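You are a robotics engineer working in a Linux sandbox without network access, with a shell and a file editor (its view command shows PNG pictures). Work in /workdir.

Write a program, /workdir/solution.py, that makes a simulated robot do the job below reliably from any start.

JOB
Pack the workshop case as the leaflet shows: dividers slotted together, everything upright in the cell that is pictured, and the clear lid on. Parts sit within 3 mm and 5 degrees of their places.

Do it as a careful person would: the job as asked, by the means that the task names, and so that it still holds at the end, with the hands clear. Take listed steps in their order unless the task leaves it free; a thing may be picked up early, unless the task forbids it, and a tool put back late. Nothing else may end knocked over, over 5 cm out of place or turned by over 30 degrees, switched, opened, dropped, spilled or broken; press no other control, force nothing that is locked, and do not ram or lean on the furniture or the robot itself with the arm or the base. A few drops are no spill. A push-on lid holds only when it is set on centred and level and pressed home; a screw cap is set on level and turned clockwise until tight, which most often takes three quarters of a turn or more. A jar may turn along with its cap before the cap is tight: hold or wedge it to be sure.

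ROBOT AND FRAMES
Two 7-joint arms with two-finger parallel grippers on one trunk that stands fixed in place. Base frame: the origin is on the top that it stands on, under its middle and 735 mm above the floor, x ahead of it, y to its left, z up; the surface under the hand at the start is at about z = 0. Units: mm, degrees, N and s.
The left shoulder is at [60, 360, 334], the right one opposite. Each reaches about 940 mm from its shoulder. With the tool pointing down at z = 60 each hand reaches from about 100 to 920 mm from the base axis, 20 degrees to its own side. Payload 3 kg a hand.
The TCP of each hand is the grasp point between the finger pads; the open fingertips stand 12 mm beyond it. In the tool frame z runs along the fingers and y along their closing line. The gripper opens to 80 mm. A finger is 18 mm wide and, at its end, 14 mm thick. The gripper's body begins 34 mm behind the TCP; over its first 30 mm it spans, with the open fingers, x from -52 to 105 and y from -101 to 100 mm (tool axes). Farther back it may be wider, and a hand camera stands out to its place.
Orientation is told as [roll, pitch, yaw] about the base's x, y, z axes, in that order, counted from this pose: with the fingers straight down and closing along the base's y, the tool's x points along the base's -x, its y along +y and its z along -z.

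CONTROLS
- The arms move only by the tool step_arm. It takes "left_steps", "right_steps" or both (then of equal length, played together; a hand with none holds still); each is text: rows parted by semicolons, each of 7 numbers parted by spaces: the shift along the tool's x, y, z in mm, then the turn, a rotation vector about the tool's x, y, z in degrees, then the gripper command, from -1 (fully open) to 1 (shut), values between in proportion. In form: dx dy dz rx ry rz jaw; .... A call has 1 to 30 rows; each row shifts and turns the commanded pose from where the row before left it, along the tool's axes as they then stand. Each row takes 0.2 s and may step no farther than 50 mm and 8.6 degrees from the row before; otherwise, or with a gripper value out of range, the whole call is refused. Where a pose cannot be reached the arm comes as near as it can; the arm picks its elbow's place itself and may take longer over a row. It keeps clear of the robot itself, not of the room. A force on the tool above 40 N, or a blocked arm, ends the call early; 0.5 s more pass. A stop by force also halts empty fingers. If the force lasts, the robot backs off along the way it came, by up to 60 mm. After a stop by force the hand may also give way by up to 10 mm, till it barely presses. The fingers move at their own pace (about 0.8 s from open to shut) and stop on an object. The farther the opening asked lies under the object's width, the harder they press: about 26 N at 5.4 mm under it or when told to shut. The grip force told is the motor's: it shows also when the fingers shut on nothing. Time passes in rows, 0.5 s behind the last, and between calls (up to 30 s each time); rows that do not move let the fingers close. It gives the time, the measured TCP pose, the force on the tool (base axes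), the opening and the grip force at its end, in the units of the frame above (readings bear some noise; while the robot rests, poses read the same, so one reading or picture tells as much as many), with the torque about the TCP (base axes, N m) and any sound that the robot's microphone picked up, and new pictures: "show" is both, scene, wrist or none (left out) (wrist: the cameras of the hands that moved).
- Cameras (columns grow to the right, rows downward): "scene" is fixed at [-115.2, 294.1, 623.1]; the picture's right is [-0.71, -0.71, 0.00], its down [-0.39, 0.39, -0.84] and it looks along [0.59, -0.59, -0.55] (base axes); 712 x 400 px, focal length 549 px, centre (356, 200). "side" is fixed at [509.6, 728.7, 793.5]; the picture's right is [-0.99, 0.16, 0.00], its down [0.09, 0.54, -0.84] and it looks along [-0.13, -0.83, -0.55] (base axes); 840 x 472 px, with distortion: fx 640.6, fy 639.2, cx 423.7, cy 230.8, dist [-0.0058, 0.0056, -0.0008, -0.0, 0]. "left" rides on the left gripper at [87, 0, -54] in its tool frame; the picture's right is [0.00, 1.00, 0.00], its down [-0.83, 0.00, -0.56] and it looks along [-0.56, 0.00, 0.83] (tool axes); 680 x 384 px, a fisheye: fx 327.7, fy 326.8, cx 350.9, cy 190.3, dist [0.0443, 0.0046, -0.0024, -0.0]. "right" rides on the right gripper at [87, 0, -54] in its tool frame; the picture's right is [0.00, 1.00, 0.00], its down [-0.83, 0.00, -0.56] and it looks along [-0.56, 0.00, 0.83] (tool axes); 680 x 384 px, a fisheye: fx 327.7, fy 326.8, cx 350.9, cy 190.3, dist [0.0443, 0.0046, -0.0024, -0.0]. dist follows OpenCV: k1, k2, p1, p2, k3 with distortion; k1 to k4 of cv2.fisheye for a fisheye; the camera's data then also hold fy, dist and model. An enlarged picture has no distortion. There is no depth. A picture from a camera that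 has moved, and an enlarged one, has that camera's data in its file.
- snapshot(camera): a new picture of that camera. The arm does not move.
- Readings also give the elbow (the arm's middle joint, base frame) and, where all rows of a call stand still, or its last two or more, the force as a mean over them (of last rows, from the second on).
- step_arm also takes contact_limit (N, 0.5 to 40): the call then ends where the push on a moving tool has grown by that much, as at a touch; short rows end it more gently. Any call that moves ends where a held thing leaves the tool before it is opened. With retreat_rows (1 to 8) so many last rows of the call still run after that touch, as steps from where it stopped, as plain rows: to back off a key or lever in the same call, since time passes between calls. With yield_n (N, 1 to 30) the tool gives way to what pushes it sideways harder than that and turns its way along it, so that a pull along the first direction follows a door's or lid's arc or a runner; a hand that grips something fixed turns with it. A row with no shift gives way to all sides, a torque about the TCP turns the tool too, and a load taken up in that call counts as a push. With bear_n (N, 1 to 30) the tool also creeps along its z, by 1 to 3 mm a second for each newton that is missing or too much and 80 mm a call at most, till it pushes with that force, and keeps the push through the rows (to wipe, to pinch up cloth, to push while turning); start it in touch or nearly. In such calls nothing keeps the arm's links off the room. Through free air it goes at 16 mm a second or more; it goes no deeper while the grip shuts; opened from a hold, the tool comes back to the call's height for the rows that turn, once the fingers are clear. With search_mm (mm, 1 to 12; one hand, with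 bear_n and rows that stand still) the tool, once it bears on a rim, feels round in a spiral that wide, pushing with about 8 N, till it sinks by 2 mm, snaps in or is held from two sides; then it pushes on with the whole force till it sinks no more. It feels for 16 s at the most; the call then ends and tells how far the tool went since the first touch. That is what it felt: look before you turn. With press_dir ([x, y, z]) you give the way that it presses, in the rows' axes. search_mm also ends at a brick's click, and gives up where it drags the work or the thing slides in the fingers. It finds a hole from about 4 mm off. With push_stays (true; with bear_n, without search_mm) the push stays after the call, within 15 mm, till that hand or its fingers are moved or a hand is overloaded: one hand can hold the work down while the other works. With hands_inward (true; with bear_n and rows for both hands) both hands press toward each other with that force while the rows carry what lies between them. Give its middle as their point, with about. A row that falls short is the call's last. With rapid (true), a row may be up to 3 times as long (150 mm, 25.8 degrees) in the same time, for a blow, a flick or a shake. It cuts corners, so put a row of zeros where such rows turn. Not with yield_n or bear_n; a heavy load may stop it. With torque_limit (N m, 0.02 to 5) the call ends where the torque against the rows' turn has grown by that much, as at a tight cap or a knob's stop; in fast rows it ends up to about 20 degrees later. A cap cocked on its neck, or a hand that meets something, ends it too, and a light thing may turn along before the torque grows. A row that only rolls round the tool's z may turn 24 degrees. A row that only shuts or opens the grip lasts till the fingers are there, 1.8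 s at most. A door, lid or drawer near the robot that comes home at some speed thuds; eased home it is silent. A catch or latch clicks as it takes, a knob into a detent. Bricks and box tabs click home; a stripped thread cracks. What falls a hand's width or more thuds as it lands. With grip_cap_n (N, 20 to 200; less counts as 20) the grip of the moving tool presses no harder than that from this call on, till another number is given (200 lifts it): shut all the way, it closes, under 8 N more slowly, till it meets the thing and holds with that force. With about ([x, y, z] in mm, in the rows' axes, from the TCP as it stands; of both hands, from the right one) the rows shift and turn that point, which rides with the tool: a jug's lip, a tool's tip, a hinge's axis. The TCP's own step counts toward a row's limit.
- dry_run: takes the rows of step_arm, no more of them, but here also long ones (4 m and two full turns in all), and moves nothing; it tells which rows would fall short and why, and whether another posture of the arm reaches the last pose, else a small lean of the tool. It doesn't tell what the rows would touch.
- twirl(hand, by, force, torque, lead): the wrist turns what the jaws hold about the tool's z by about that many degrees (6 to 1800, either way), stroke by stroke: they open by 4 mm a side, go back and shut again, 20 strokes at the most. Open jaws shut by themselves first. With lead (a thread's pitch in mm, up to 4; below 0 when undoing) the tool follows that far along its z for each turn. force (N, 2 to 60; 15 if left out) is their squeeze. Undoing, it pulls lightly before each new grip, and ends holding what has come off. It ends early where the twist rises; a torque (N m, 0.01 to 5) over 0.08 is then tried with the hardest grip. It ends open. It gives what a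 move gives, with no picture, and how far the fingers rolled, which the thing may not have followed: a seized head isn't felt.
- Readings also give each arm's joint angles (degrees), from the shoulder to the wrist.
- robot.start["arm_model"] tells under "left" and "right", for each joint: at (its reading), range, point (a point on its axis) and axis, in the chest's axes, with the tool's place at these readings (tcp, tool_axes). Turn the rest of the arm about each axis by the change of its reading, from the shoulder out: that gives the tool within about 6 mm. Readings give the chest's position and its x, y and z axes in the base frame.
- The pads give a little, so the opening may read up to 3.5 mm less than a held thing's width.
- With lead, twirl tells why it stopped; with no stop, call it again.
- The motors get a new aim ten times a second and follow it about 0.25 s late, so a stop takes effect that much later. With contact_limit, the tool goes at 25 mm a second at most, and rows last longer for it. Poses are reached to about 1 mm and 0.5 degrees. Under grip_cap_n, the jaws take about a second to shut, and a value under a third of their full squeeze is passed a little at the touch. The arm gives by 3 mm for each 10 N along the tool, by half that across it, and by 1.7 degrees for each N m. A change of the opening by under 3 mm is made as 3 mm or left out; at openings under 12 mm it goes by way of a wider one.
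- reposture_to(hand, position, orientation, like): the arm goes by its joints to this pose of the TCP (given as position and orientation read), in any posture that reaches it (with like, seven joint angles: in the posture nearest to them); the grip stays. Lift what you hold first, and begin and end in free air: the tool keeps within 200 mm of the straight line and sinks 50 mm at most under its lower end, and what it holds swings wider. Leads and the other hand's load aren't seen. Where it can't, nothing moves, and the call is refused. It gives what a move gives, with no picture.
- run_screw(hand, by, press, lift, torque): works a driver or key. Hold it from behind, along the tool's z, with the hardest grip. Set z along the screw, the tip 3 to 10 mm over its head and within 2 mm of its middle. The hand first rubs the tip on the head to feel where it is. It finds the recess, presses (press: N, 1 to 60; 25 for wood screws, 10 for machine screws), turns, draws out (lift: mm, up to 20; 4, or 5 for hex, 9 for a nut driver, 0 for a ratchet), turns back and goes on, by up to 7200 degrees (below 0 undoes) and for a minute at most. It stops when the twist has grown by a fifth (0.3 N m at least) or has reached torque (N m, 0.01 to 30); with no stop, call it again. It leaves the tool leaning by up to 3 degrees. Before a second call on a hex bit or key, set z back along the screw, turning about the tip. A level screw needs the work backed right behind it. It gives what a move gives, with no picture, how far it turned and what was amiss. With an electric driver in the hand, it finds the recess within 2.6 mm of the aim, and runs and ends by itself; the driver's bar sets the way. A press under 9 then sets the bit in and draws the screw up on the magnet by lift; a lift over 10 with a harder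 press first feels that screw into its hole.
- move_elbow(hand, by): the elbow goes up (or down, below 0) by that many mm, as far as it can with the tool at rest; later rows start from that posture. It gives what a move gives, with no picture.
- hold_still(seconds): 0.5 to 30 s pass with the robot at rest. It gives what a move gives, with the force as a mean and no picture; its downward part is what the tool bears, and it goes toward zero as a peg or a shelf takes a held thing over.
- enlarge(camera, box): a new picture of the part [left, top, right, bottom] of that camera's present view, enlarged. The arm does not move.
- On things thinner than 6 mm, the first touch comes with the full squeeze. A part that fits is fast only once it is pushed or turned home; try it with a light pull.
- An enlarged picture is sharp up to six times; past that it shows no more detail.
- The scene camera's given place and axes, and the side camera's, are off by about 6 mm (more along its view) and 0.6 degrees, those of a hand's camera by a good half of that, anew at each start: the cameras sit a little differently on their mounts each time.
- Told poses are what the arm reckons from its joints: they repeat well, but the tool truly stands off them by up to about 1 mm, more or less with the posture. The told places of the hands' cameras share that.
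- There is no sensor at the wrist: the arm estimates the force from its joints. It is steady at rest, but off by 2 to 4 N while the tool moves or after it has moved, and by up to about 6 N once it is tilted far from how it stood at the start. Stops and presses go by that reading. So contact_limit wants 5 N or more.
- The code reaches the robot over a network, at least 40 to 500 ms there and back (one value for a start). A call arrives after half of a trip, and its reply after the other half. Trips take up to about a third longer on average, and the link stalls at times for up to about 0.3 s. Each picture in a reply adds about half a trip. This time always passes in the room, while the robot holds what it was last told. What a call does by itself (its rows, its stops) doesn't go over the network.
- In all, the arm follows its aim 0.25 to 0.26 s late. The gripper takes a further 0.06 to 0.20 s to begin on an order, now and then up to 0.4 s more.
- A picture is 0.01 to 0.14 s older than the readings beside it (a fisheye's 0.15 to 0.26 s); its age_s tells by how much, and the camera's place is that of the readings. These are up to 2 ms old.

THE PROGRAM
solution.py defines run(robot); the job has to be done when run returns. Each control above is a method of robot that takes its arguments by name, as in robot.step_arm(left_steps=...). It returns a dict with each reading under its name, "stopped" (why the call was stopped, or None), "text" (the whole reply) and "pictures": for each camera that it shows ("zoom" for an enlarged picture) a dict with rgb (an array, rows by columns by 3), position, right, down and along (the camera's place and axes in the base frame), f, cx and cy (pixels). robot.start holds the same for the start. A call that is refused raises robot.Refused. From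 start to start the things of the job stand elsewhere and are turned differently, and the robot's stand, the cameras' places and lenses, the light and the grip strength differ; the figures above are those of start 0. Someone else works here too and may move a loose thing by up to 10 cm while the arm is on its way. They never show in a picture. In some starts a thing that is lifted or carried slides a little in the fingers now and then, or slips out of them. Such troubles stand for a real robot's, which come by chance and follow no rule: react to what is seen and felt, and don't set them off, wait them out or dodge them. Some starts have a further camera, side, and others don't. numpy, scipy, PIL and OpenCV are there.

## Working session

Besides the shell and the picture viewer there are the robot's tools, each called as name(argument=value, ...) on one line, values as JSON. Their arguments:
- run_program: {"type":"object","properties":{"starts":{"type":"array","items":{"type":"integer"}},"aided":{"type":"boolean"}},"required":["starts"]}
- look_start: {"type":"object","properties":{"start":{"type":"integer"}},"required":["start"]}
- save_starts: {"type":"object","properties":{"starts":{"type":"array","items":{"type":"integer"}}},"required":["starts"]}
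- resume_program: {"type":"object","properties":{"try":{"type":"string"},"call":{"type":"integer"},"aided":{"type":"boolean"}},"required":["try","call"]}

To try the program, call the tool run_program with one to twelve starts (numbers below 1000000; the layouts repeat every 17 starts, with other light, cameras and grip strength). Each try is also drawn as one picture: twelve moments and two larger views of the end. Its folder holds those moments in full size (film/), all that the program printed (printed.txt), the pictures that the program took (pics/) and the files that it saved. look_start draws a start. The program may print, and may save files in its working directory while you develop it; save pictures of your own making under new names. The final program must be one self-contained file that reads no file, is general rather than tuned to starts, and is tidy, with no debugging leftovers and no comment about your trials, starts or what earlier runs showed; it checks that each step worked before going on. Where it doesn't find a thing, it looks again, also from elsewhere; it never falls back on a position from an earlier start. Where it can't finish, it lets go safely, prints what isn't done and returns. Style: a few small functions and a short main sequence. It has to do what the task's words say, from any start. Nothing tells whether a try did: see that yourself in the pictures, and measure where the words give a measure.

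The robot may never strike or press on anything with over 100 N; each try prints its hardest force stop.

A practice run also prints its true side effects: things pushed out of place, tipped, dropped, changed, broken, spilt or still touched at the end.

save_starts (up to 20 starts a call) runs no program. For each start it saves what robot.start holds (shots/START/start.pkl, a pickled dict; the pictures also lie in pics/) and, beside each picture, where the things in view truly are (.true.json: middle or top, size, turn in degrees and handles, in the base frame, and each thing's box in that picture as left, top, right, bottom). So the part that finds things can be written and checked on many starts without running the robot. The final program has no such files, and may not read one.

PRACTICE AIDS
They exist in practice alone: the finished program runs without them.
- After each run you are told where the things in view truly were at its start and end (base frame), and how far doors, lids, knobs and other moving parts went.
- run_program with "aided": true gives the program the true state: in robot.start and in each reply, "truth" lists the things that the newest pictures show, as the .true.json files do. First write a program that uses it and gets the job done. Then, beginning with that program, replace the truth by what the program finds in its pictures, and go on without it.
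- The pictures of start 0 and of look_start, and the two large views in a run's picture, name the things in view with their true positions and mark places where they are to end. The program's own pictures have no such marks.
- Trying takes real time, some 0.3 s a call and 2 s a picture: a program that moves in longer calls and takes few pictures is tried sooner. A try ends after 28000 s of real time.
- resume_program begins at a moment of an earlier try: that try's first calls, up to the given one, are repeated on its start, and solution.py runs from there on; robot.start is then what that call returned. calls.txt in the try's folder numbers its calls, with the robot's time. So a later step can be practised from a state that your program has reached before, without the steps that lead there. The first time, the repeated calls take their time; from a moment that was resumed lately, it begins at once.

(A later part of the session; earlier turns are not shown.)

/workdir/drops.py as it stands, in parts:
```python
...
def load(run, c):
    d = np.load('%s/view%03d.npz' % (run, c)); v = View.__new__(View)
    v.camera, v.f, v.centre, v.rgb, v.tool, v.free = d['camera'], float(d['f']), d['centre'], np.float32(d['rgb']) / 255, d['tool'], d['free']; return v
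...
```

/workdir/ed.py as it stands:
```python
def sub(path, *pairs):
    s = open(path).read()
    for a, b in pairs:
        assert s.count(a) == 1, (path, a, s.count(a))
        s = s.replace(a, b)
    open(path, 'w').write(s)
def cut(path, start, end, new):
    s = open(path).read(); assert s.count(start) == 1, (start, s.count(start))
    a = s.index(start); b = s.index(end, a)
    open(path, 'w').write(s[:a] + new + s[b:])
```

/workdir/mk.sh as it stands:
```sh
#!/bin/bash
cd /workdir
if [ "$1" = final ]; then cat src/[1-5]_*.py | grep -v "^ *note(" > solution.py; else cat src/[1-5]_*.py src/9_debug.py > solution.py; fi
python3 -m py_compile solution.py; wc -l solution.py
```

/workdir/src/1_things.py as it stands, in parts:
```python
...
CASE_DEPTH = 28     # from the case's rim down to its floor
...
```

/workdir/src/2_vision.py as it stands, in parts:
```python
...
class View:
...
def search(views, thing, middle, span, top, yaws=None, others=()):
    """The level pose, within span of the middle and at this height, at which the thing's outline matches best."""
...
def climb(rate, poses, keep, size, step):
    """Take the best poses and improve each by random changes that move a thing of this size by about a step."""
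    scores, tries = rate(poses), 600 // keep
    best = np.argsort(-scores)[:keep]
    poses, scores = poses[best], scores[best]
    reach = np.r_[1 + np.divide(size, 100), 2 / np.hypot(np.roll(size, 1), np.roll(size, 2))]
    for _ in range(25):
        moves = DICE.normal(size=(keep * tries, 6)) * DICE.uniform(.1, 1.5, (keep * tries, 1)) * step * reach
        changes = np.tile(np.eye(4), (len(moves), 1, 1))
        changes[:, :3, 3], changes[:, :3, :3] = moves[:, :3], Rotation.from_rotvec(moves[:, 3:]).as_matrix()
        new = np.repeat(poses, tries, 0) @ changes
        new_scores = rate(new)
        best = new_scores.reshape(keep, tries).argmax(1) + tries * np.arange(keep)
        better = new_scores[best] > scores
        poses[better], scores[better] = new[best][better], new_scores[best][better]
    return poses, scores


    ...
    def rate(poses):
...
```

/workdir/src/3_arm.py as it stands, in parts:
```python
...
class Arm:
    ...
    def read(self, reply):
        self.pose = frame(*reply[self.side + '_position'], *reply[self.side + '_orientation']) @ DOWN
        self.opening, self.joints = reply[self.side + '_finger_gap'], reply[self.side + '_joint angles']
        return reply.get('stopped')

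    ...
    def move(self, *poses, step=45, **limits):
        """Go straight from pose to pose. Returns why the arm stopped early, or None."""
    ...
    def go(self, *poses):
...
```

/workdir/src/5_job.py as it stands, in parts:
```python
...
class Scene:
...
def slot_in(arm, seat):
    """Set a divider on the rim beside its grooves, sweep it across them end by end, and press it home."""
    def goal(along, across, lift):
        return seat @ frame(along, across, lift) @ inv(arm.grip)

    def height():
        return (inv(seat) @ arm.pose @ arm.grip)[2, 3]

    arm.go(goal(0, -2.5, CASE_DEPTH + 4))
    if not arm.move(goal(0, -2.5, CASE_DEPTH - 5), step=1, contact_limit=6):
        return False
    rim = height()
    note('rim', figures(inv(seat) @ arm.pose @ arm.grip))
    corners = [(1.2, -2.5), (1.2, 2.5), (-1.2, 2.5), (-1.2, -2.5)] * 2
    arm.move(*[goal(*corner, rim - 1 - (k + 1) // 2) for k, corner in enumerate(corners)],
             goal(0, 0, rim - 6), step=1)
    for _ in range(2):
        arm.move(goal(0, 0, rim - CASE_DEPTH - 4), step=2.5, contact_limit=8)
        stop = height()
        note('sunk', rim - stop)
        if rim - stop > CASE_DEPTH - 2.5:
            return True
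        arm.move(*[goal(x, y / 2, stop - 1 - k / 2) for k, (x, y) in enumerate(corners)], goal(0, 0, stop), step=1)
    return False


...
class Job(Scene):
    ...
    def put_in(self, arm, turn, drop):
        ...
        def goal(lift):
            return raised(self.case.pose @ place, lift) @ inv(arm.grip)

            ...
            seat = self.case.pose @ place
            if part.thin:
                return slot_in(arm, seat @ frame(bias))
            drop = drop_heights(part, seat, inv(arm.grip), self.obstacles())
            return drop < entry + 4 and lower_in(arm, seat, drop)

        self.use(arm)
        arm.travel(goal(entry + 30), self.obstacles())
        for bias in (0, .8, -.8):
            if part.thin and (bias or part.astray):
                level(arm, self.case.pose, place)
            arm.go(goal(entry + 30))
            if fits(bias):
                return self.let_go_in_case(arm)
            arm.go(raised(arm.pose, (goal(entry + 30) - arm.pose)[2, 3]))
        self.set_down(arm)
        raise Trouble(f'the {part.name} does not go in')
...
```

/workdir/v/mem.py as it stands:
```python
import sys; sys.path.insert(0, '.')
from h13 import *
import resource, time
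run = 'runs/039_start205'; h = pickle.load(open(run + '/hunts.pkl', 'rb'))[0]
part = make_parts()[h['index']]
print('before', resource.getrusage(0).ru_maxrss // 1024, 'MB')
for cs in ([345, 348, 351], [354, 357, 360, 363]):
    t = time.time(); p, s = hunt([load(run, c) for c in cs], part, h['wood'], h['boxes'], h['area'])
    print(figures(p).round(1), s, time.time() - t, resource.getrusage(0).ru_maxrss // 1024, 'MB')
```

```bash
cd /workdir; sed -n '/^pick \[call 26/,/^pick \[call 194/p' runs/039_start210/log.txt | sed -E 's/ +/ /g; s/\[ /[/g' | cut -c1-200; cat ov.py; for r in 029_start2 032_start6 033_start8 035_start10 022_start10 022_start11 022_start12 022_start2; do echo $r; grep -B3 "case has been moved\|case is not where" runs/$r/log.txt | grep "fit.*case\|TROUBLE" | sed -E 's/ +/ /g; s/\[ /[/g' | cut -c1-170 | head -3; done
```

```text
pick [call 26 t 46] long divider left yaw -180 lean 16 off [-28. 0. -1.98] twist 0 gap 15
calibrate [call 27 t 66] left None gap 80.1
 fit 30 case [307.6 -370.27 43.28 -0.46 0.15 -89.75] d [0.02 1.85 1.28 -0.46 0.15 0.22] sup 0.95 score 0.00 
 fit 33 case [306. -370.91 43.26 -0.01 0.25 -89.71] d [0.66 0.25 1.26 -0.01 0.25 0.25] sup 0.99 score 0.00 
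 fit 36 case [305.2 -369.06 43.33 0. -0.1 -89.64] d [-1.19 -0.55 1.33 0. -0.1 0.32] sup 0.99 score 0.00 
 note mount [-0.94 -1.37 1. -0.08 -0.04 0.75] 1.5
 fit 39 long divider [401.65 -204.87 35.71 -0. 0.12 -0.44] d [0.54 0.46 0.36 -0. 0.1 -0.46] sup 1.00 score 0.00 
put_in [call 45 t 95] left long divider gap 2.5 yaw -270 drop 0.0
 fit 49 long divider [305.52 -368.5 99.23 -0.2 0.2 -90.56] d [-1.05 -0.63 -0.69 0. -0.12 -0.37] sup 0.50 score 0.00 
 fit 49 long divider [305.53 -368.42 99.36 0. -0.03 -90.56] d [-1.14 0.37 -0.54 0. -0.03 -0.37] sup 0.50 score 0.39 
 fit 51 case [306.36 -369.21 42.34 -0.12 -0.09 -90.39] d [-1.04 0.61 0.34 -0.12 -0.09 -0.43] sup 0.90 score 0.00 
 fit 54 long divider [306.92 -368.5 77.45 0.09 -0.13 -90.03] d [-0. 0.38 -0.46 0. 0.07 0.05] sup 0.61 score 0.00 
 fit 54 long divider [306.93 -369.21 77.43 0. 0.02 -90.04] d [-1.29 0.39 -0.48 0. 0.02 0.04] sup 0.67 score 0.42 
 fit 56 case [306.66 -369.43 41.92 -0.14 -0.04 -90.4 ] d [0.21 0.3 -0.08 -0.14 -0.04 -0.01] sup 0.86 score 0.00 
 fit 67 long divider [306.44 -368.49 100.4 0.1 -0.36 -90.17] d [-1.01 -0.01 0.87 -0. -0.18 0.04] sup 0.67 score 0.00 
 fit 67 long divider [306.43 -368.52 100.28 -0. -0.21 -90.18] d [-0.99 -0.02 0.76 -0. -0.21 0.04] sup 0.67 score 0.44 
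 fit 69 case [305.88 -369.48 42.16 -0.1 -0.06 -90.76] d [0.06 -0.78 0.16 -0.1 -0.06 -0.35] sup 0.90 score 0.00 
 fit 72 long divider [305.96 -369.58 79.33 -0.19 0.02 -90.66] d [-0.11 -0.06 0.32 0. -0.02 -0.01] sup 0.50 score 0.00 
 fit 72 long divider [305.96 -369.57 79.32 0. -0.02 -90.66] d [0.87 -0.05 0.3 0. -0.02 -0.01] sup 0.50 score 0.41 
 fit 74 case [305.82 -369.64 42.16 -0.11 -0.06 -90.72] d [0.17 -0.06 0.16 -0.11 -0.06 0.04] sup 0.89 score 0.00 
 fit 85 long divider [305.09 -370.16 100.4 -0.29 -0.04 -90.7 ] d [0.08 -0.06 0.47 -0. -0.06 -0.01] sup 0.50 score 0.00 
 fit 85 long divider [305.09 -370.15 100.4 -0. -0.06 -90.7 ] d [0.07 -0.06 0.46 -0. -0.06 -0.01] sup 0.50 score 0.40 
 fit 87 case [305.67 -369.51 42.36 -0.1 -0.06 -90.77] d [-0.14 -0.14 0.36 -0.1 -0.06 -0.04] sup 0.91 score 0.00 
 fit 90 long divider [305.82 -369.06 78.43 0. -0.47 -90.71] d [0.12 -0.05 -0.25 -0. -0.03 0.01] sup 0.50 score 0.00 
 fit 90 long divider [305.82 -369.13 78.56 -0. 0.03 -90.73] d [-0.81 -0.06 -0.13 -0. 0.03 -0.01] sup 0.50 score 0.46 
 fit 92 case [305.68 -369.72 42.05 -0.15 -0.03 -90.76] d [0.21 0. 0.05 -0.15 -0.03 0.01] sup 0.88 score 0.00 
set_down [call 96 t 149] left long divider gap 3.1
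 TROUBLE call 102 the long divider does not go in
survey [call 104 t 161]
 leaflet [541. -371. 0.]; case [304.7 -370.3 -90.3]; long div [387.5 -201.7 89.4]; short di [320.7 -155.3 -0. ]; short di [455.6 -155.3 0. ]; short di [455.7 -105.3 0. ]; pink cub [490.3 -549.9 0. ]; 
pick [call 114 t 178] long divider left yaw -271 lean 16 off [28. 0. -1.98] twist 0 gap 15
 fit 118 long divider [388.37 -200.66 35.6 -0. -0.02 88.97] d [1.02 -0.85 0.1 -0. -0.05 -0.45] sup 1.00 score 0.00 
put_in [call 124 t 210] left long divider gap 2.5 yaw -271 drop 0.0
 fit 128 long divider [303.95 -370.84 100.51 0. -0.4 88.97] d [-0.48 0.45 0.11 0. -0.18 -0.7 ] sup 0.92 score 0.00 
 fit 130 case [305.74 -369.58 42.2 -0.1 -0.07 -90.76] d [-0.7 1.05 0.2 -0.1 -0.07 -0.44] sup 0.90 score 0.00 
 fit 133 long divider [305.82 -368.81 77.76 0.19 0.29 89.48] d [0.01 0.11 -0.2 -0. -0. -0.04] sup 0.99 score 0.00 
 fit 135 case [305.64 -369.58 41.97 -0.13 -0.04 -90.75] d [-0. -0.1 -0.03 -0.13 -0.04 0.01] sup 0.87 score 0.00 
 !stop call 138 stopped in row 9 (left hand): the force on the tool changed by as much as was asked; the commanded pose now lies on the row's line, as far along as the tool got
 note rim [-0.83 -2.18 27.49 -0.04 -0.15 -0.24]
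 !stop call 141 stopped in row 4 (left hand): the force on the tool changed by as much as was asked; the commanded pose now lies on the row's line, as far along as the tool got
 note sunk 10.4
 !stop call 143 stopped in row 3 (left hand): the force on the tool changed by as much as was asked; the commanded pose now lies on the row's line, as far along as the tool got
 note sunk 9.8
 fit 152 long divider [305.02 -369.45 100.98 -0. 0.09 89.08] d [0.46 -0.43 0.98 0. -0.1 -0.15] sup 0.78 score 0.00 
 fit 152 long divider [305.01 -368.72 99.72 0. -0.05 89.07] d [0.18 0.58 -0.28 0. -0.05 0.64] sup 0.50 score 0.41 
 fit 154 case [306.07 -369.95 42.33 -0.02 -0.07 -90.55] d [0.37 0.43 0.33 -0.02 -0.07 0.2 ] sup 0.14 score 0.00 
 fit 154 case [306.09 -372.25 42.32 -0.11 -0.06 -90.54] d [-0.33 0.45 0.32 -0.11 -0.06 0.21] sup 0.87 score 0.66 
 fit 157 long divider [306.1 -371.52 77.87 -0.1 -0.1 89.58] d [0.14 0.08 0.29 -0. -0.19 -0.03] sup 0.83 score 0.00 
 fit 159 case [306.09 -371.91 42.11 -0.15 -0.03 -90.54] d [-0.34 -0. 0.11 -0.15 -0.03 0. ] sup 0.87 score 0.00 
 !stop call 162 stopped in row 8 (left hand): the force on the tool changed by as much as was asked; the commanded pose now lies on the row's line, as far along as the tool got
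 note rim [0.3 -2.64 27.82 0.13 -0.22 0.31]
 !stop call 165 stopped in row 5 (left hand): the force on the tool changed by as much as was asked; the commanded pose now lies on the row's line, as far along as the tool got
 note sunk 9.3
 !stop call 167 stopped in row 3 (left hand): the force on the tool changed by as much as was asked; the commanded pose now lies on the row's line, as far along as the tool got
 note sunk 9.1
 fit 176 long divider [306.55 -370.85 100.22 0.09 -0.02 89.43] d [1.05 0.09 -0.45 -0. -0.12 0.01] sup 0.83 score 0.00 
 fit 178 case [306.16 -374.1 42.28 -0.08 -0.05 -90.25] d [2.19 0.09 0.28 -0.08 -0.05 0.29] sup 0.88 score 0.00 
 fit 181 long divider [306.05 -374.26 78.19 0.09 -0.01 89.99] d [-0.1 0.24 0.07 -0. 0. 0.06] sup 0.96 score 0.00 
 fit 183 case [306.05 -374.35 42.06 -0.13 -0.05 -90.23] d [0.25 -0.11 0.06 -0.13 -0.05 0.02] sup 0.86 score 0.00 
 !stop call 186 stopped in row 9 (left hand): the force on the tool changed by as much as was asked; the commanded pose now lies on the row's line, as far along as the tool got
 note rim [-0.61 -2.95 27.19 -0.04 0.04 0.22]
 !stop call 189 stopped in row 11 (left hand): the force on the tool changed by as much as was asked; the commanded pose now lies on the row's line, as far along as the tool got
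 note sunk 27.4
 fit 194 case [306.09 -375.4 42.03 -0.11 -0.09 -90.52] d [1.05 0.04 0.03 -0.11 -0.09 -0.28] sup 0.97 score 0.00 
 fit 194 long divider [305.8 -375.58 41.53 0.09 0.07 89.53] d [-0.18 0.29 -0.5 -0.03 -0.02 0.11] sup 1.00 score 0.00 
 note result [0.18 -0.29 0.05 0.55]
pick [call 194 t 325] short divider right yaw -0 lean 16 off [24. 0. -1.98] twist 0 gap 15
"""ov.py run out call... : views with fitted outlines"""
import sys, pickle, numpy as np, cv2, glob
exec(open('src/1_things.py').read() + open('src/2_vision.py').read())
run = glob.glob('runs/%s*' % sys.argv[1])[0]; log = pickle.load(open(run + '/log.pkl', 'rb'))
things = {t.name: t for t in [make_case()] + make_parts()}
def load(run, c):
    d = np.load('%s/view%03d.npz' % (run, c)); v = View.__new__(View)
    v.camera, v.f, v.centre, v.rgb, v.tool = d['camera'], float(d['f']), d['centre'], np.float32(d['rgb']) / 255, d['tool']; v.free = d['free'] if 'free' in d else np.pad(np.ones((168, 168), bool), 1); return v
ims = []
for c in map(int, sys.argv[3:]):
    v = load(run, c); im = np.uint8((v.rgb / max(v.rgb.mean() * 2.2, .3)).clip(0, 1) ** .8 * 255).copy()
    for r in log:
        if r['call'] == c:
            for p in v.project(apply(r['pose'], things[r['name']].edges[:, :3]))[0]:
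                if v.shows(p): cv2.circle(im, (int(p[0] + .5), int(p[1] + .5)), 1, (255, 0, 0) if r['name'] == 'case' else (0, 255, 0), -1)
    cv2.putText(im, str(c), (5, 20), 0, .7, (255, 255, 0), 2); ims.append(im)
n = 1 if len(ims) == 1 else 2 if len(ims) < 5 else 3 if len(ims) < 10 else 4
while len(ims) % n: ims.append(ims[0] * 0)
im = np.vstack([np.hstack(ims[i:i + n]) for i in range(0, len(ims), n)])
if n > 2: im = cv2.resize(im, None, fx=2.1 / n, fy=2.1 / n, interpolation=cv2.INTER_AREA)
cv2.imwrite(sys.argv[2], im[..., ::-1])
029_start2
 fit 63 case [286.38 -369.61 42.41 0.07 0.02 -89.35] d [0.92 -1.18 0.41 0.07 0.02 -0.51] sup 0.14 score 0.00 TRUE [286.0, -378.0] top 42.0 yaw -89.0 tilt 0
 fit 63 case [286.47 -377.69 42.38 0.05 0.05 -89.35] d [1.02 -0.08 0.38 0.05 0.05 0.15] sup 0.83 score 0.64 TRUE [286.0, -378.0] top 42.0 yaw -89.0 tilt 0
 TROUBLE call 63 the case has been moved
032_start6
 fit 538 case [315.41 -370.82 41.94 -0.06 -0.1 -91.44] d [-0.54 2.01 -0.06 -0.06 -0.1 -1.08] sup 0.30 score 0.00 TRUE [318.0, -371.0] top 42.0 yaw -92.0 tilt 0
 fit 538 case [318.82 -370.94 41.88 0.11 -0.06 -91.47] d [0.58 0.44 -0.12 0.11 -0.06 0.2 ] sup 0.99 score 0.73 TRUE [318.0, -371.0] top 42.0 yaw -92.0 tilt 0
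 TROUBLE call 538 the case has been moved
033_start8
 fit 405 case [307.35 -370.52 42.29 -0.24 -0.06 -90.89] d [0.38 0.38 0.29 -0.24 -0.06 -0.4 ] sup 0.07 score 0.00 TRUE [307.0, -376.0] top 42.0 yaw -91.0 tilt 0
 fit 405 case [307.28 -376.23 42.11 -0.06 0.13 -90.85] d [0.1 0.31 0.11 -0.06 0.13 -0.36] sup 0.99 score 0.75 TRUE [307.0, -376.0] top 42.0 yaw -91.0 tilt 0
 TROUBLE call 405 the case has been moved
035_start10
 TROUBLE call 1428 the timer lies where the hands do not get at it
 TROUBLE call 1439 the case is not where it was looked for
022_start10
 fit 52 case [306.86 -370.26 41.95 -0.04 0.02 -90.3 ] d [1.49 0.19 -0.05 -0.04 0.02 -0.03] sup 0.08 score 0.57 TRUE [307.0, -370.0] top 42.0 yaw -90.0 tilt 0
 fit 52 case [306.9 -370.28 41.95 -0.12 0.02 -90.3 ] d [0.52 0.23 -0.42 -0.02 0.01 -0.03] sup 0.08 score 0.00 TRUE [307.0, -370.0] top 42.0 yaw -90.0 tilt 0
 TROUBLE call 52 the case is not where it was looked for
022_start11
 TROUBLE call 458 the left arm did not get where it should: None
 TROUBLE call 470 the case is not where it was looked for
 TROUBLE call 481 the case is not where it was looked for
022_start12
 TROUBLE call 426 the left arm did not get where it should: None
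 TROUBLE call 438 the case is not where it was looked for
 TROUBLE call 449 the case is not where it was looked for
022_start2
 fit 379 case [283.22 -371.07 41.85 -0.01 0.02 -89.12] d [0.06 0.75 -0.15 -0.01 0.02 -0.18] sup 0.36 score 0.11 TRUE [283.0, -370.0] top 42.0 yaw -89.0 tilt 0
 fit 379 case [283.16 -371.08 41.74 -0. -0.02 -89.07] d [1.05 -0.32 -0.12 -0. 0.02 -0.13] sup 0.36 score 0.00 TRUE [283.0, -370.0] top 42.0 yaw -89.0 tilt 0
 TROUBLE call 379 the case is not where it was looked for
```

```bash
cd /workdir; python3 ov.py 039_start210 v/a.png 49 54 72 133; cat cs.py; python3 cs.py 039_start210 40 66
```

```text
"""cs.py run a b: calls"""
import pickle, sys, numpy as np, glob
np.set_printoptions(precision=1, suppress=True, linewidth=200)
C = pickle.load(open(glob.glob('runs/' + sys.argv[1])[0] + '/calls.pkl', 'rb'))
for i in range(int(sys.argv[2]) - 1, int(sys.argv[3])):
    n, k, r = C[i]
    if n != 'step_arm': continue
    s = 'left' if 'left_steps' in k else 'right'; rows = k[s + '_steps'].split(';')
    print(i + 1, s[0], len(rows), 'rows', k.get('contact_limit', ''), np.array(r[s + '_position']), np.array(r[s + '_orientation']), 'gap', r[s + '_finger_gap'], 'F', np.array(r[s + '_wrist_force']), np.array(r[s + '_joint angles']).round() if len(sys.argv) > 4 else '', (r['stopped'] or '')[:60])
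40 l 1 rows  [ 373.2 -204.3   79.5] [  0.1  15.9 179.6] gap 15.4 F [-1.4  0.6  2.1]  
41 l 8 rows 7 [ 373.9 -204.6   41.3] [  0.2  15.9 179.6] gap 15.4 F [-0.8  1.2  1. ]  
42 l 6 rows 7 [ 373.9 -204.3   33.7] [ -0.3  15.6 179.5] gap 15.4 F [ 0.  -1.3  1.7]  
43 l 1 rows  [ 373.9 -204.6   33.8] [ -0.2  15.6 179.6] gap 2.5 F [ 0.2 -2.1  1.6]  
45 l 2 rows  [ 372.9 -204.2   83.4] [ -0.3  15.6 179.5] gap 2.5 F [-3.   1.1  0.4]  
46 l 17 rows  [ 305.8 -343.5   98.7] [-0.4 15.9 90.2] gap 2.5 F [-2.   0.4  1.8]  
47 l 1 rows  [ 306.8 -341.9   98. ] [ 0.1 15.4 89.9] gap 2.5 F [-0.4 -0.7  2.1]  
52 l 1 rows  [ 306.9 -341.8   76.5] [-0.3 15.8 90.3] gap 2.5 F [-1.3  0.3 -0.2]  
57 l 1 rows  [ 306.5 -342.7   73.1] [ 0.2 16.1 89.9] gap 2.5 F [-1.7 -0.7  2.5]  
58 l 1 rows  [ 305.3 -342.6   73.2] [ 0.  15.5 90.1] gap 2.5 F [-0.8 -0.8  2.2]  
59 l 10 rows 6 [ 304.4 -341.7   65.5] [-0.5 15.7 89.9] gap 2.5 F [ 0.8 -1.4  5.1]  
60 l 1 rows  [ 303.3 -340.9   96.7] [-0.3 15.8 89.6] gap 2.5 F [-1.6 -0.9  1.5]  
61 l 2 rows  [ 364.9 -342.5   95.4] [ 0.  16.2 90.2] gap 2.5 F [-2.  -0.8  1.5]  
62 l 20 rows 26 [ 366.  -343.9   66.1] [-0.5 16.2 90.1] gap 3.1 F [-0.8  2.  17.9]  
63 l 1 rows  [ 365.2 -342.7   87. ] [-0.4 15.8 90. ] gap 3.1 F [-0.7  0.1  2.1]  
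64 l 1 rows  [ 366.3 -344.4   96.1] [-0.4 15.8 90. ] gap 3.1 F [-1.3  1.   2.2]  
65 l 2 rows  [ 306.2 -342.    98.4] [-0.4 16.  90.1] gap 3.1 F [-0.1 -0.8  0.6]  
```

View /workdir/v/a.png

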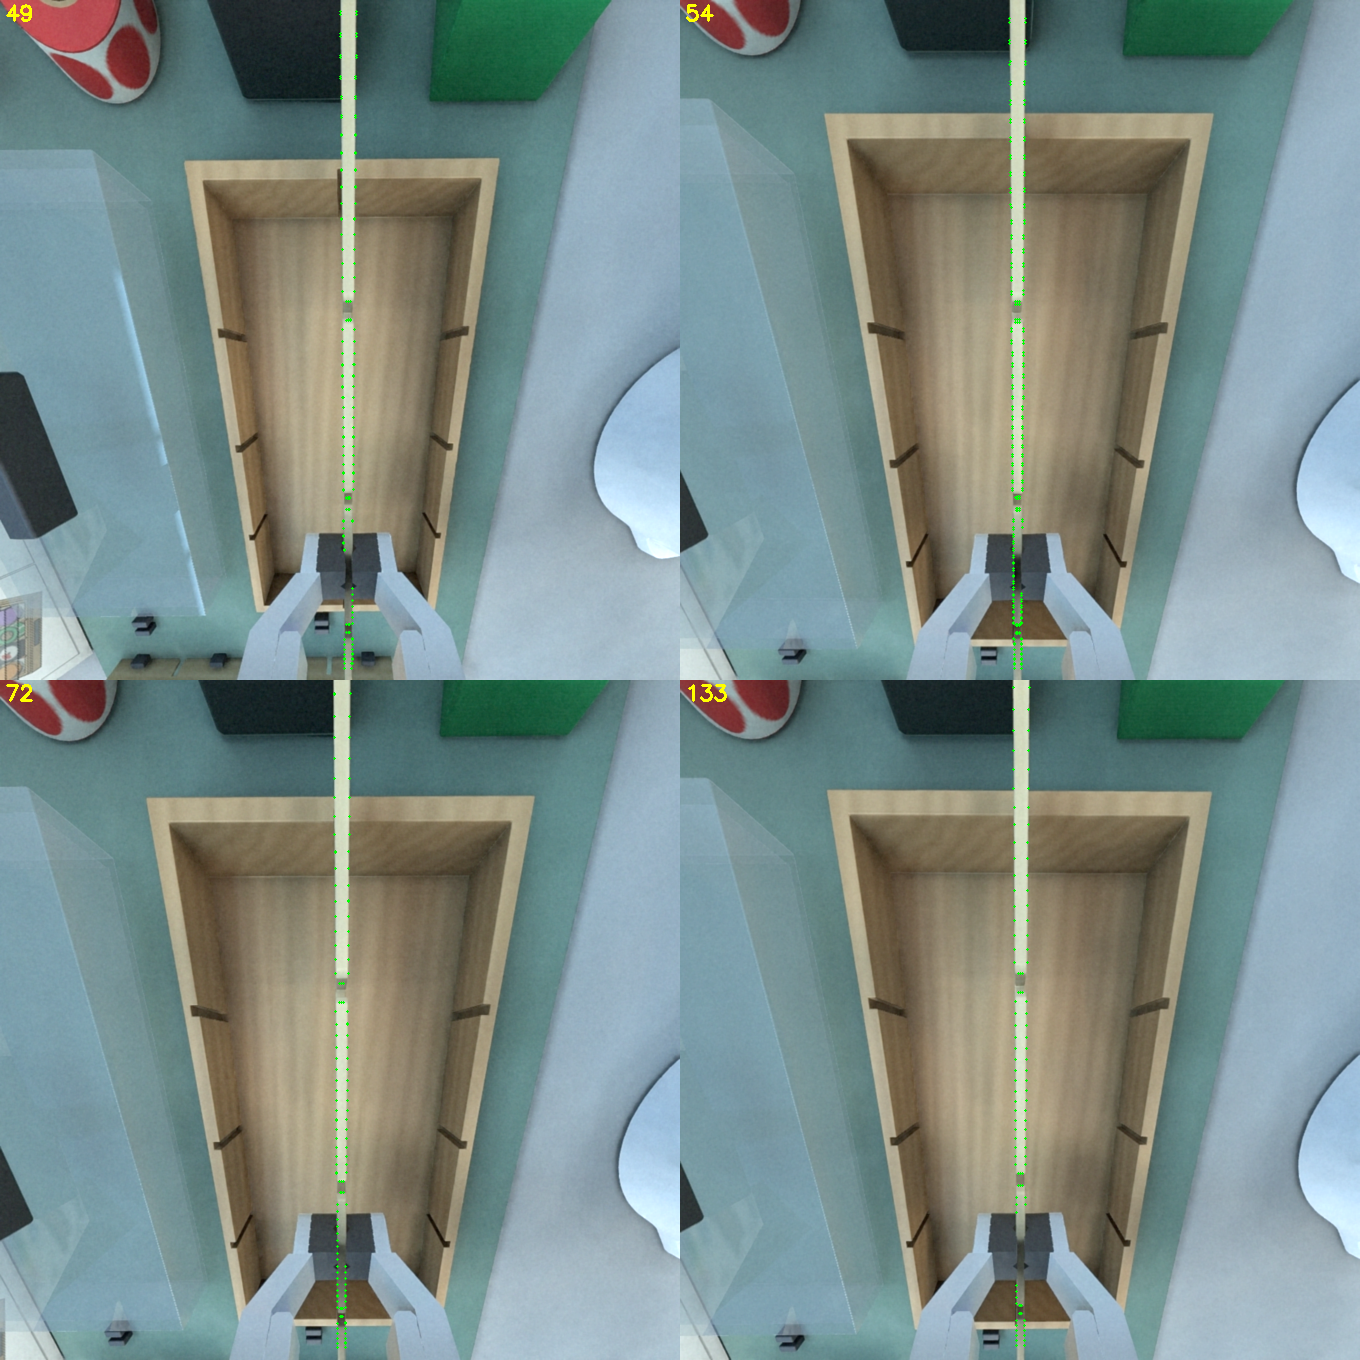

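```bash
cd /workdir; python3 cs.py 039_start210 76 96; python3 cs.py 039_start210 131 146; cat > solution.py <<'E'
def run(robot):
    import cv2
    r = robot.enlarge(camera='left', box=[150, 0, 550, 384])
    cv2.imwrite('a.png', r['pictures']['zoom']['rgb'][..., ::-1])
    t = r['truth']; t = t['things'] if isinstance(t, dict) else t
    for x in t:
        if 'long' in x['name'] or 'case' in x['name']: print(x)
    r = robot.enlarge(camera='scene', box=[270, 180, 490, 320])
    cv2.imwrite('b.png', r['pictures']['zoom']['rgb'][..., ::-1])
    r = robot.snapshot(camera='scene')
    cv2.imwrite('c.png', r['pictures']['scene']['rgb'][..., ::-1])
E
```

```text
76 l 1 rows  [ 303.2 -344.2   71.9] [-0.4 16.  89.6] gap 3.1 F [-1.7 -1.2  0.9]  
77 l 9 rows 6 [ 304.8 -344.2   65.3] [-0.1 15.9 89.7] gap 3.1 F [-1.7 -1.5  3.1]  
78 l 1 rows  [ 304.6 -343.9   96.3] [-0.1 15.5 89.7] gap 3.1 F [-1.9  0.1  1.5]  
79 l 2 rows  [ 363.9 -343.7   93.7] [-0.1 15.9 89.5] gap 3.1 F [-1.3  0.   0.3]  
80 l 19 rows 26 [ 364.6 -345.3   66.1] [-0.3 15.9 89.5] gap 3.1 F [-3.7  3.8 19.2]  
81 l 1 rows  [ 364.6 -344.9   85.9] [-0.1 15.8 89.6] gap 3.1 F [ 0.7 -0.9  0.5]  
82 l 1 rows  [ 364.4 -345.4   96.3] [-0.5 15.6 89.4] gap 3.1 F [-0.2  0.8 -0.8]  
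83 l 2 rows  [ 306.3 -343.7   98.3] [ 0.  15.6 89.8] gap 3.1 F [0.2 0.  2.4]  
88 l 1 rows  [ 306.8 -342.9   76.4] [-0.4 16.1 89.6] gap 3.1 F [-1.4 -0.3  3.2]  
93 l 1 rows  [ 306.1 -343.8   72. ] [ 0.  15.6 89.7] gap 3.1 F [-2.2 -0.4  2.6]  
94 l 1 rows  [ 303.9 -341.9   71. ] [-0.5 15.3 89.6] gap 3.1 F [-2.  -0.4  1.7]  
95 l 9 rows 6 [ 304.3 -342.8   66. ] [-0.1 15.8 89.7] gap 3.1 F [-2.5  1.4  6.4]  
96 l 1 rows  [ 304.3 -342.7   95.3] [ 0.  15.5 89.8] gap 3.1 F [ 0.1 -0.5  0.5]  
131 l 1 rows  [ 306.5 -339.8   75.9] [ 0.2 16.9 90. ] gap 2.5 F [ 0.8 -1.4  2.8]  
136 l 1 rows  [ 306.3 -340.5   71.5] [ 0.2 16.9 90. ] gap 2.5 F [ 0.7 -0.5  2.2]  
137 l 1 rows  [ 308.5 -341.2   72.1] [ 0.5 16.4 89.6] gap 2.5 F [ 0.3 -0.8  1.3]  
138 l 10 rows 6 [ 308.7 -341.5   67.5] [ 0.1 16.5 89.5] gap 2.5 F [1.1 0.  3.9]  stopped in row 9 (left hand): the force on the tool changed 
139 l 30 rows  [ 304.4 -340.8   62.2] [-0.3 16.6 89.8] gap 2.5 F [0.4 0.5 3. ]  
140 l 9 rows  [ 306.8 -340.6   60.8] [-0.3 16.5 89.9] gap 2.5 F [-0.2 -1.2  4. ]  
141 l 11 rows 8 [ 305.7 -340.7   57.1] [-0.3 16.5 89.8] gap 2.8 F [-2.1 -2.   2.8]  stopped in row 4 (left hand): the force on the tool changed 
142 l 29 rows  [ 306.8 -340.6   57.5] [ 0.5 17.  89.8] gap 2.8 F [-1.3 -1.   6.2]  
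143 l 9 rows 8 [ 306.9 -340.4   57.5] [ 0.6 16.9 89.9] gap 2.5 F [-2.   0.1  3.1]  stopped in row 3 (left hand): the force on the tool changed 
144 l 28 rows  [ 306.7 -341.    57.4] [ 0.1 16.6 89.7] gap 2.5 F [-1.4 -1.   5. ]  
145 l 1 rows  [ 306.9 -340.2   96.6] [ 0.1 16.6 89.7] gap 2.5 F [-1.  -0.3  2.7]  
146 l 2 rows  [ 363.5 -341.6   93.2] [ 0.2 16.6 89.7] gap 2.5 F [-1.3  0.   2.2]  
```

resume_program(try="039_start210", call=59, aided=true)

```text
start 210: the program ran to its end; ended at 111 s after 3 calls; force stops 0; side effects: case long is still touched; picture: runs/040_start210/film.png
truly, at the start (base frame, mm): workshop case middle [307.0, -370.0, 25.0], turned -90.0 degrees; long divider middle [402.0, -205.0, 22.0], turned 0.0 degrees; short divider middle [457.0, -155.0, 22.0], turned 0.0 degrees; short divider middle [457.0, -105.0, 22.0], turned 0.0 degrees; short divider middle [322.0, -155.0, 22.0], turned 0.0 degrees; pink note cube middle [492.0, -550.0, 31.0], turned -90.0 degrees; yellow note cube middle [327.0, -632.0, 31.0], turned -90.0 degrees; green note cube middle [242.0, -550.0, 31.0], turned -90.0 degrees; blue note cube middle [492.0, -632.0, 31.0], turned -90.0 degrees; pin tub middle [409.0, -632.0, 31.0], turned -90.0 degrees; timer middle [327.0, -550.0, 28.0], turned -90.0 degrees; magnet tub middle [232.0, -102.0, 31.0], turned -90.0 degrees; red sticker roll middle [409.0, -550.0, 19.0], turned -90.0 degrees; green sticker roll middle [242.0, -632.0, 19.0], turned -90.0 degrees; clear lid middle [467.0, -370.0, 37.0], turned -90.0 degrees; blue ink cartridge middle [487.0, 15.0, 60.0], turned -90.0 degrees
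truly, at the end (base frame, mm): workshop case middle [307.0, -370.0, 25.0], turned -90.0 degrees; long divider middle [305.0, -370.0, 51.0], turned -89.0 degrees; short divider middle [457.0, -155.0, 22.0], turned 0.0 degrees; short divider middle [457.0, -105.0, 22.0], turned 0.0 degrees; short divider middle [322.0, -155.0, 22.0], turned 0.0 degrees; pink note cube middle [492.0, -550.0, 31.0], turned -90.0 degrees; yellow note cube middle [327.0, -632.0, 31.0], turned -90.0 degrees; green note cube middle [242.0, -550.0, 31.0], turned -90.0 degrees; blue note cube middle [492.0, -632.0, 31.0], turned -90.0 degrees; pin tub middle [409.0, -632.0, 31.0], turned -90.0 degrees; timer middle [327.0, -550.0, 28.0], turned -90.0 degrees; magnet tub middle [232.0, -102.0, 31.0], turned -90.0 degrees; red sticker roll middle [409.0, -550.0, 19.0], turned -90.0 degrees; green sticker roll middle [242.0, -632.0, 19.0], turned -90.0 degrees; clear lid middle [467.0, -370.0, 37.0], turned -90.0 degrees; green work board middle [367.0, -370.0, 9.0], turned -90.0 degrees
{'name': 'workshop case', 'centre': [307.0, -370.0, 25.0], 'size': [241.0, 129.0, 34.0], 'yaw': -90.0, 'tilt': 0, 'foot_top_z': [8.0, 42.0]}
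{'name': 'long divider', 'centre': [305.0, -370.0, 51.0], 'size': [226.0, 3.0, 28.0], 'yaw': -89.0, 'tilt': 3, 'foot_top_z': [31.0, 70.0]}
```

```bash
cd /workdir; ./mk.sh >/dev/null; cat > v/st2.py <<'E'
import glob, re, collections, sys
C = collections.Counter()
for run in sorted(sum((glob.glob('runs/' + p) for p in sys.argv[1:]), [])):
    try: L = open(run + '/log.txt').read().split('\n')
    except Exception: continue
    cur = None; blocks = []
    for l in L:
        if l.startswith('put_in'): cur = [l]; blocks.append(cur)
        elif cur is not None and not l.startswith(' '): cur = None
        elif cur is not None: cur.append(l)
    for b in blocks:
        name = re.search(r'(left|right) (.*) gap', b[0])[2]
        if 'divider' not in name: continue
        if any('dropped on purpose' in l or 'DROP' in l or 'left the hand' in l for l in b) or len(b) < 3: continue
        sunk = [float(l.split()[-1]) for l in b if 'note sunk' in l]
        sights = sum(1 for l in set(l.split()[1] for l in b if l.strip().startswith('fit') and ' case ' in l))
        ok = len(sunk) == 1 and sunk[0] > 25 and sights == 3
        C[name, ok] += 1
        if not ok: print(run[5:], b[0][:70], sunk, sights)
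print(C)
E
python3 v/st2.py '029*' '03[1-9]*'
```

```text
029_start2 put_in [call 41 t 98] left long divider gap 2.1 yaw -269 drop 0.0 [] 3
032_start6 put_in [call 92 t 188] left long divider gap 2.2 yaw -270 drop 0.0 [10.0, 9.2, 27.4] 5
032_start6 put_in [call 205 t 390] left short divider gap 2.2 yaw 1 drop 0.0 [] 0
032_start6 put_in [call 221 t 418] left short divider gap 2.2 yaw 1 drop 0.0 [14.7, 14.7, 20.6, 20.4] 6
032_start6 put_in [call 298 t 557] left short divider gap 2.2 yaw 0 drop 0.0 [] 6
032_start6 put_in [call 363 t 644] left short divider gap 2.2 yaw 0 drop 0.0 [] 6
032_start6 put_in [call 428 t 734] left short divider gap 2.2 yaw -0 drop 0.0 [17.4, 21.0, 11.9, 25.2] 6
032_start6 put_in [call 505 t 872] left short divider gap 2.2 yaw -1 drop 0.0 [12.4, 25.0] 3
032_start6 put_in [call 550 t 958] left short divider gap 2.2 yaw -2 drop 0.0 [20.9, 22.0, 23.1, 23.5] 6
032_start6 put_in [call 627 t 1095] left short divider gap 2.2 yaw -3 drop 0.0 [22.9, 23.4] 5
032_start6 put_in [call 690 t 1200] left short divider gap 2.2 yaw -2 drop 0.0 [] 6
032_start7 put_in [call 98 t 199] left long divider gap 2.4 yaw -270 drop 0.0 [] 0
032_start7 put_in [call 239 t 473] left short divider gap 2.4 yaw -0 drop 0.0 [] 0
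032_start7 put_in [call 384 t 724] right short divider gap 2.5 yaw -1 drop 0.0 [27.5] 4
033_start8 put_in [call 395 t 734] right short divider gap 2.4 yaw -0 drop 0.0 [] 1
033_start8 put_in [call 536 t 972] right short divider gap 2.4 yaw -2 drop 0.0 [] 1
035_start10 put_in [call 106 t 183] right short divider gap 2.4 yaw -1 drop 0.0 [3.3, 3.3] 4
035_start2 put_in [call 107 t 206] right short divider gap 3.1 yaw 1 drop 0.0 [4.2, 7.0, 28.2] 5
036_start11 put_in [call 248 t 582] right short divider gap 2.5 yaw -0 drop 0.0 [19.9, 20.6] 6
036_start11 put_in [call 318 t 697] right short divider gap 2.5 yaw 1 drop 0.0 [] 6
036_start11 put_in [call 381 t 789] right short divider gap 2.5 yaw -0 drop 0.0 [19.2, 19.8, 16.5, 21.2] 6
036_start11 put_in [call 456 t 936] right short divider gap 2.5 yaw -1 drop 0.0 [10.7, 21.4] 6
036_start5 put_in [call 193 t 387] right short divider gap 2.5 yaw 1 drop 0.0 [15.7, 28.0] 3
037_start15 put_in [call 139 t 339] right long divider gap 2.3 yaw 90 drop 0.0 [16.6, 18.0, 27.5] 5
038_start12 put_in [call 76 t 173] right short divider gap 2.5 yaw -0 drop 0.0 [15.5, 15.8, 13.5, 13.2, 15.0, 14.6] 6
038_start12 put_in [call 169 t 374] right short divider gap 2.4 yaw -1 drop 0.0 [18.0, 17.4, 6.9, 11.8, 13.9, 13.4] 6
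038_start12 put_in [call 262 t 578] right short divider gap 2.5 yaw -1 drop 0.0 [17.8, 17.0, 17.3, 16.6, 16.4, 16.5] 6
038_start14 put_in [call 76 t 157] right short divider gap 2.7 yaw 0 drop 0.0 [17.9, 18.2, 17.0, 16.7, 16.0, 16.1] 6
038_start14 put_in [call 169 t 337] right short divider gap 2.7 yaw -1 drop 0.0 [17.3, 17.1, 17.1, 16.6, 17.0, 16.6] 6
038_start14 put_in [call 262 t 522] right short divider gap 2.7 yaw -1 drop 0.0 [17.3, 16.6, 17.4, 17.7, 17.4, 17.2] 6
038_start14 put_in [call 431 t 832] right short divider gap 2.7 yaw -2 drop 0.0 [] 6
038_start8 put_in [call 43 t 90] left long divider gap 3.0 yaw -270 drop 0.0 [27.7] 5
038_start8 put_in [call 96 t 168] right short divider gap 2.4 yaw 0 drop 0.0 [17.0, 17.1, 16.9, 17.0, 18.3, 18.2] 6
038_start8 put_in [call 177 t 308] right short divider gap 2.4 yaw -1 drop 0.0 [14.6, 14.9, 18.3, 18.8, 27.9] 7
038_start8 put_in [call 285 t 482] right short divider gap 2.4 yaw -1 drop 0.0 [27.7] 5
039_start201 put_in [call 43 t 91] left long divider gap 2.6 yaw -270 drop 0.0 [27.1] 5
039_start210 put_in [call 45 t 95] left long divider gap 2.5 yaw -270 drop 0.0 [] 6
039_start210 put_in [call 124 t 210] left long divider gap 2.5 yaw -271 drop 0.0 [10.4, 9.8, 9.3, 9.1, 27.4] 7
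Counter({('short divider', True): 80, ('long divider', True): 32, ('short divider', False): 30, ('long divider', False): 8})
```

```bash
cd /workdir; cat slips.py; cat > v/sl.py <<'E'
import pickle, glob, numpy as np
for run in sorted(glob.glob('runs/0*')):
    try: C = pickle.load(open(run + '/calls.pkl', 'rb'))
    except Exception: continue
    try: log = open(run + '/log.txt').read()
    except Exception: log = ''
    for i, (n, k, r) in enumerate(C):
        if r.get('stopped') and 'left the tool' in r['stopped']:
            s = 'left' if 'left_steps' in k else 'right'
            if k[s + '_steps'].split(';')[-1].split()[-1] != '1.000': continue
            g = next((j for j in range(i, 0, -1) if C[j][2].get(s + '_finger_force', 0) > 10 and C[j - 1][2].get(s + '_finger_force', 0) < 10), 0)
            print(run[5:], i + 1, s, 'gap', C[g + 1][2][s + '_finger_gap'], 'dt %.1f' % (r['t'] - C[g][2]['t']), 'calls', i - g, r['stopped'][:18], 'of', len(k[s + '_steps'].split(';')), np.round(C[g][2][s + '_position']), np.round(r[s + '_position']))
E
python3 v/sl.py
```

```text
import pickle, glob, numpy as np, re
n = 0; tot = 0
for run in sorted(glob.glob('runs/0[0-2]*')) :
    try: C = pickle.load(open(run + '/calls.pkl', 'rb'))
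    except Exception: continue
    if run[5:8] in ('029', '030'): continue
    tot += 1
    for i, (name, k, r) in enumerate(C):
        s = r.get('stopped') or ''
        if 'left the' in s or 'leaves' in s or 'slip' in s or 'no longer' in s:
            side = 'left' if 'left_steps' in k else 'right'
            # last closing call
            j = max(a for a in range(i) if C[a][0] == 'step_arm' and C[a][1].get(side + '_steps', '').split(';')[0].split()[-1:] not in ([], ['1.0'], ['1']))
            print(run[5:], i, side, 'gap before %.1f' % C[i - 1][2][side + '_finger_gap'], 'from', C[j + 1][2][side + '_position'], 'at', r[side + '_position'], 'dt %.1f' % (r['t'] - C[j + 1][2]['t']), s[:60])
print(tot)
027_start1 352 right gap 0.0 dt 0.0 calls 0 stopped in row 1 ( of 9 [ 354. -542.   95.] [ 354. -542.   95.]
027_start11 250 right gap 49.5 dt 6.7 calls 3 stopped in row 16  of 17 [ 497. -629.   53.] [ 342. -455.  139.]
027_start7 211 right gap 49.6 dt 4.4 calls 3 stopped in row 9 ( of 9 [ 242. -550.   53.] [ 333. -397.  136.]
028_start1 89 left gap 14.0 dt 2.4 calls 2 stopped in row 2 ( of 2 [ 409. -362.   60.] [ 409. -361.  109.]
028_start11 33 right gap 2.5 dt 4.3 calls 3 stopped in row 5 ( of 9 [ 347. -155.   33.] [ 342. -256.  139.]
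033_start1 53 left gap 2.6 dt 2.6 calls 2 stopped in row 2 ( of 2 [ 314. -198.   33.] [ 314. -198.   83.]
033_start1 95 left gap 2.6 dt 2.5 calls 2 stopped in row 3 ( of 3 [ 311. -197.   38.] [ 311. -195.  134.]
035_start10 402 right gap 49.5 dt 3.1 calls 3 stopped in row 4 ( of 8 [ 277. -211.   55.] [ 294. -249.  140.]
035_start10 562 right gap 49.5 dt 2.2 calls 2 stopped in row 2 ( of 2 [ 497. -626.   53.] [ 498. -626.  103.]
036_start13 171 left gap 26.9 dt 2.1 calls 2 stopped in row 3 ( of 3 [ 386. -227.   21.] [ 386. -226.   84.]
039_start201 283 right gap 49.6 dt 2.4 calls 2 stopped in row 2 ( of 2 [ 492. -633.   52.] [ 492. -632.  102.]
039_start204 268 right gap 49.7 dt 5.9 calls 3 stopped in row 16  of 17 [ 485. -627.   53.] [ 340. -456.  140.]
039_start204 522 right gap 48.6 dt 2.8 calls 2 stopped in row 2 ( of 2 [ 315. -601.   37.] [ 315. -601.   86.]
```

```bash
cd /workdir; cat > v/e1.py <<'E'
import sys; sys.path.insert(0, '.')
from ed import *
sub('src/2_vision.py',
("""    scores, tries = rate(poses), 600 // keep
""", """    scores = np.hstack([rate(poses[first:first + 600]) for first in range(0, len(poses), 600)])
    tries = 600 // keep
"""))
sub('src/5_job.py',
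("""    arm.go(goal(0, -2.5, CASE_DEPTH + 4))
    if not arm.move(goal(0, -2.5, CASE_DEPTH - 5), step=1, contact_limit=6):""",
"""    arm.go(goal(0, -4, CASE_DEPTH + 4))
    if not arm.move(goal(0, -4, CASE_DEPTH - 5), step=1, contact_limit=6):"""),
("for bias in (0, .8, -.8):", "for bias in (0, 1, -1, 1.8, -1.8) if part.thin else (0, 0, 0):"))
E
python3 v/e1.py; python3 v/mem.py; (python3 h11.py tub > v/b_tub.txt; python3 h11.py cube > v/b_cube.txt) & (python3 h11.py timer > v/b_timer.txt; python3 h11.py roll > v/b_roll.txt); wait; cat v/b_tub.txt v/b_timer.txt v/b_roll.txt | cut -c1-190
```

```text
before 96 MB
[ 267.8 -542.5   49.1   -1.6    0.8    2.8] 0.6413921784522657 7.450247287750244 180 MB
[ 267.3 -543.1   49.1    2.3   -0.5    1.3] 0.9089945647950533 11.304175615310669 193 MB
Still running in the background as job /tmp/bash_jobs.1000/8ea0ac34c99f (pid 23687).
```

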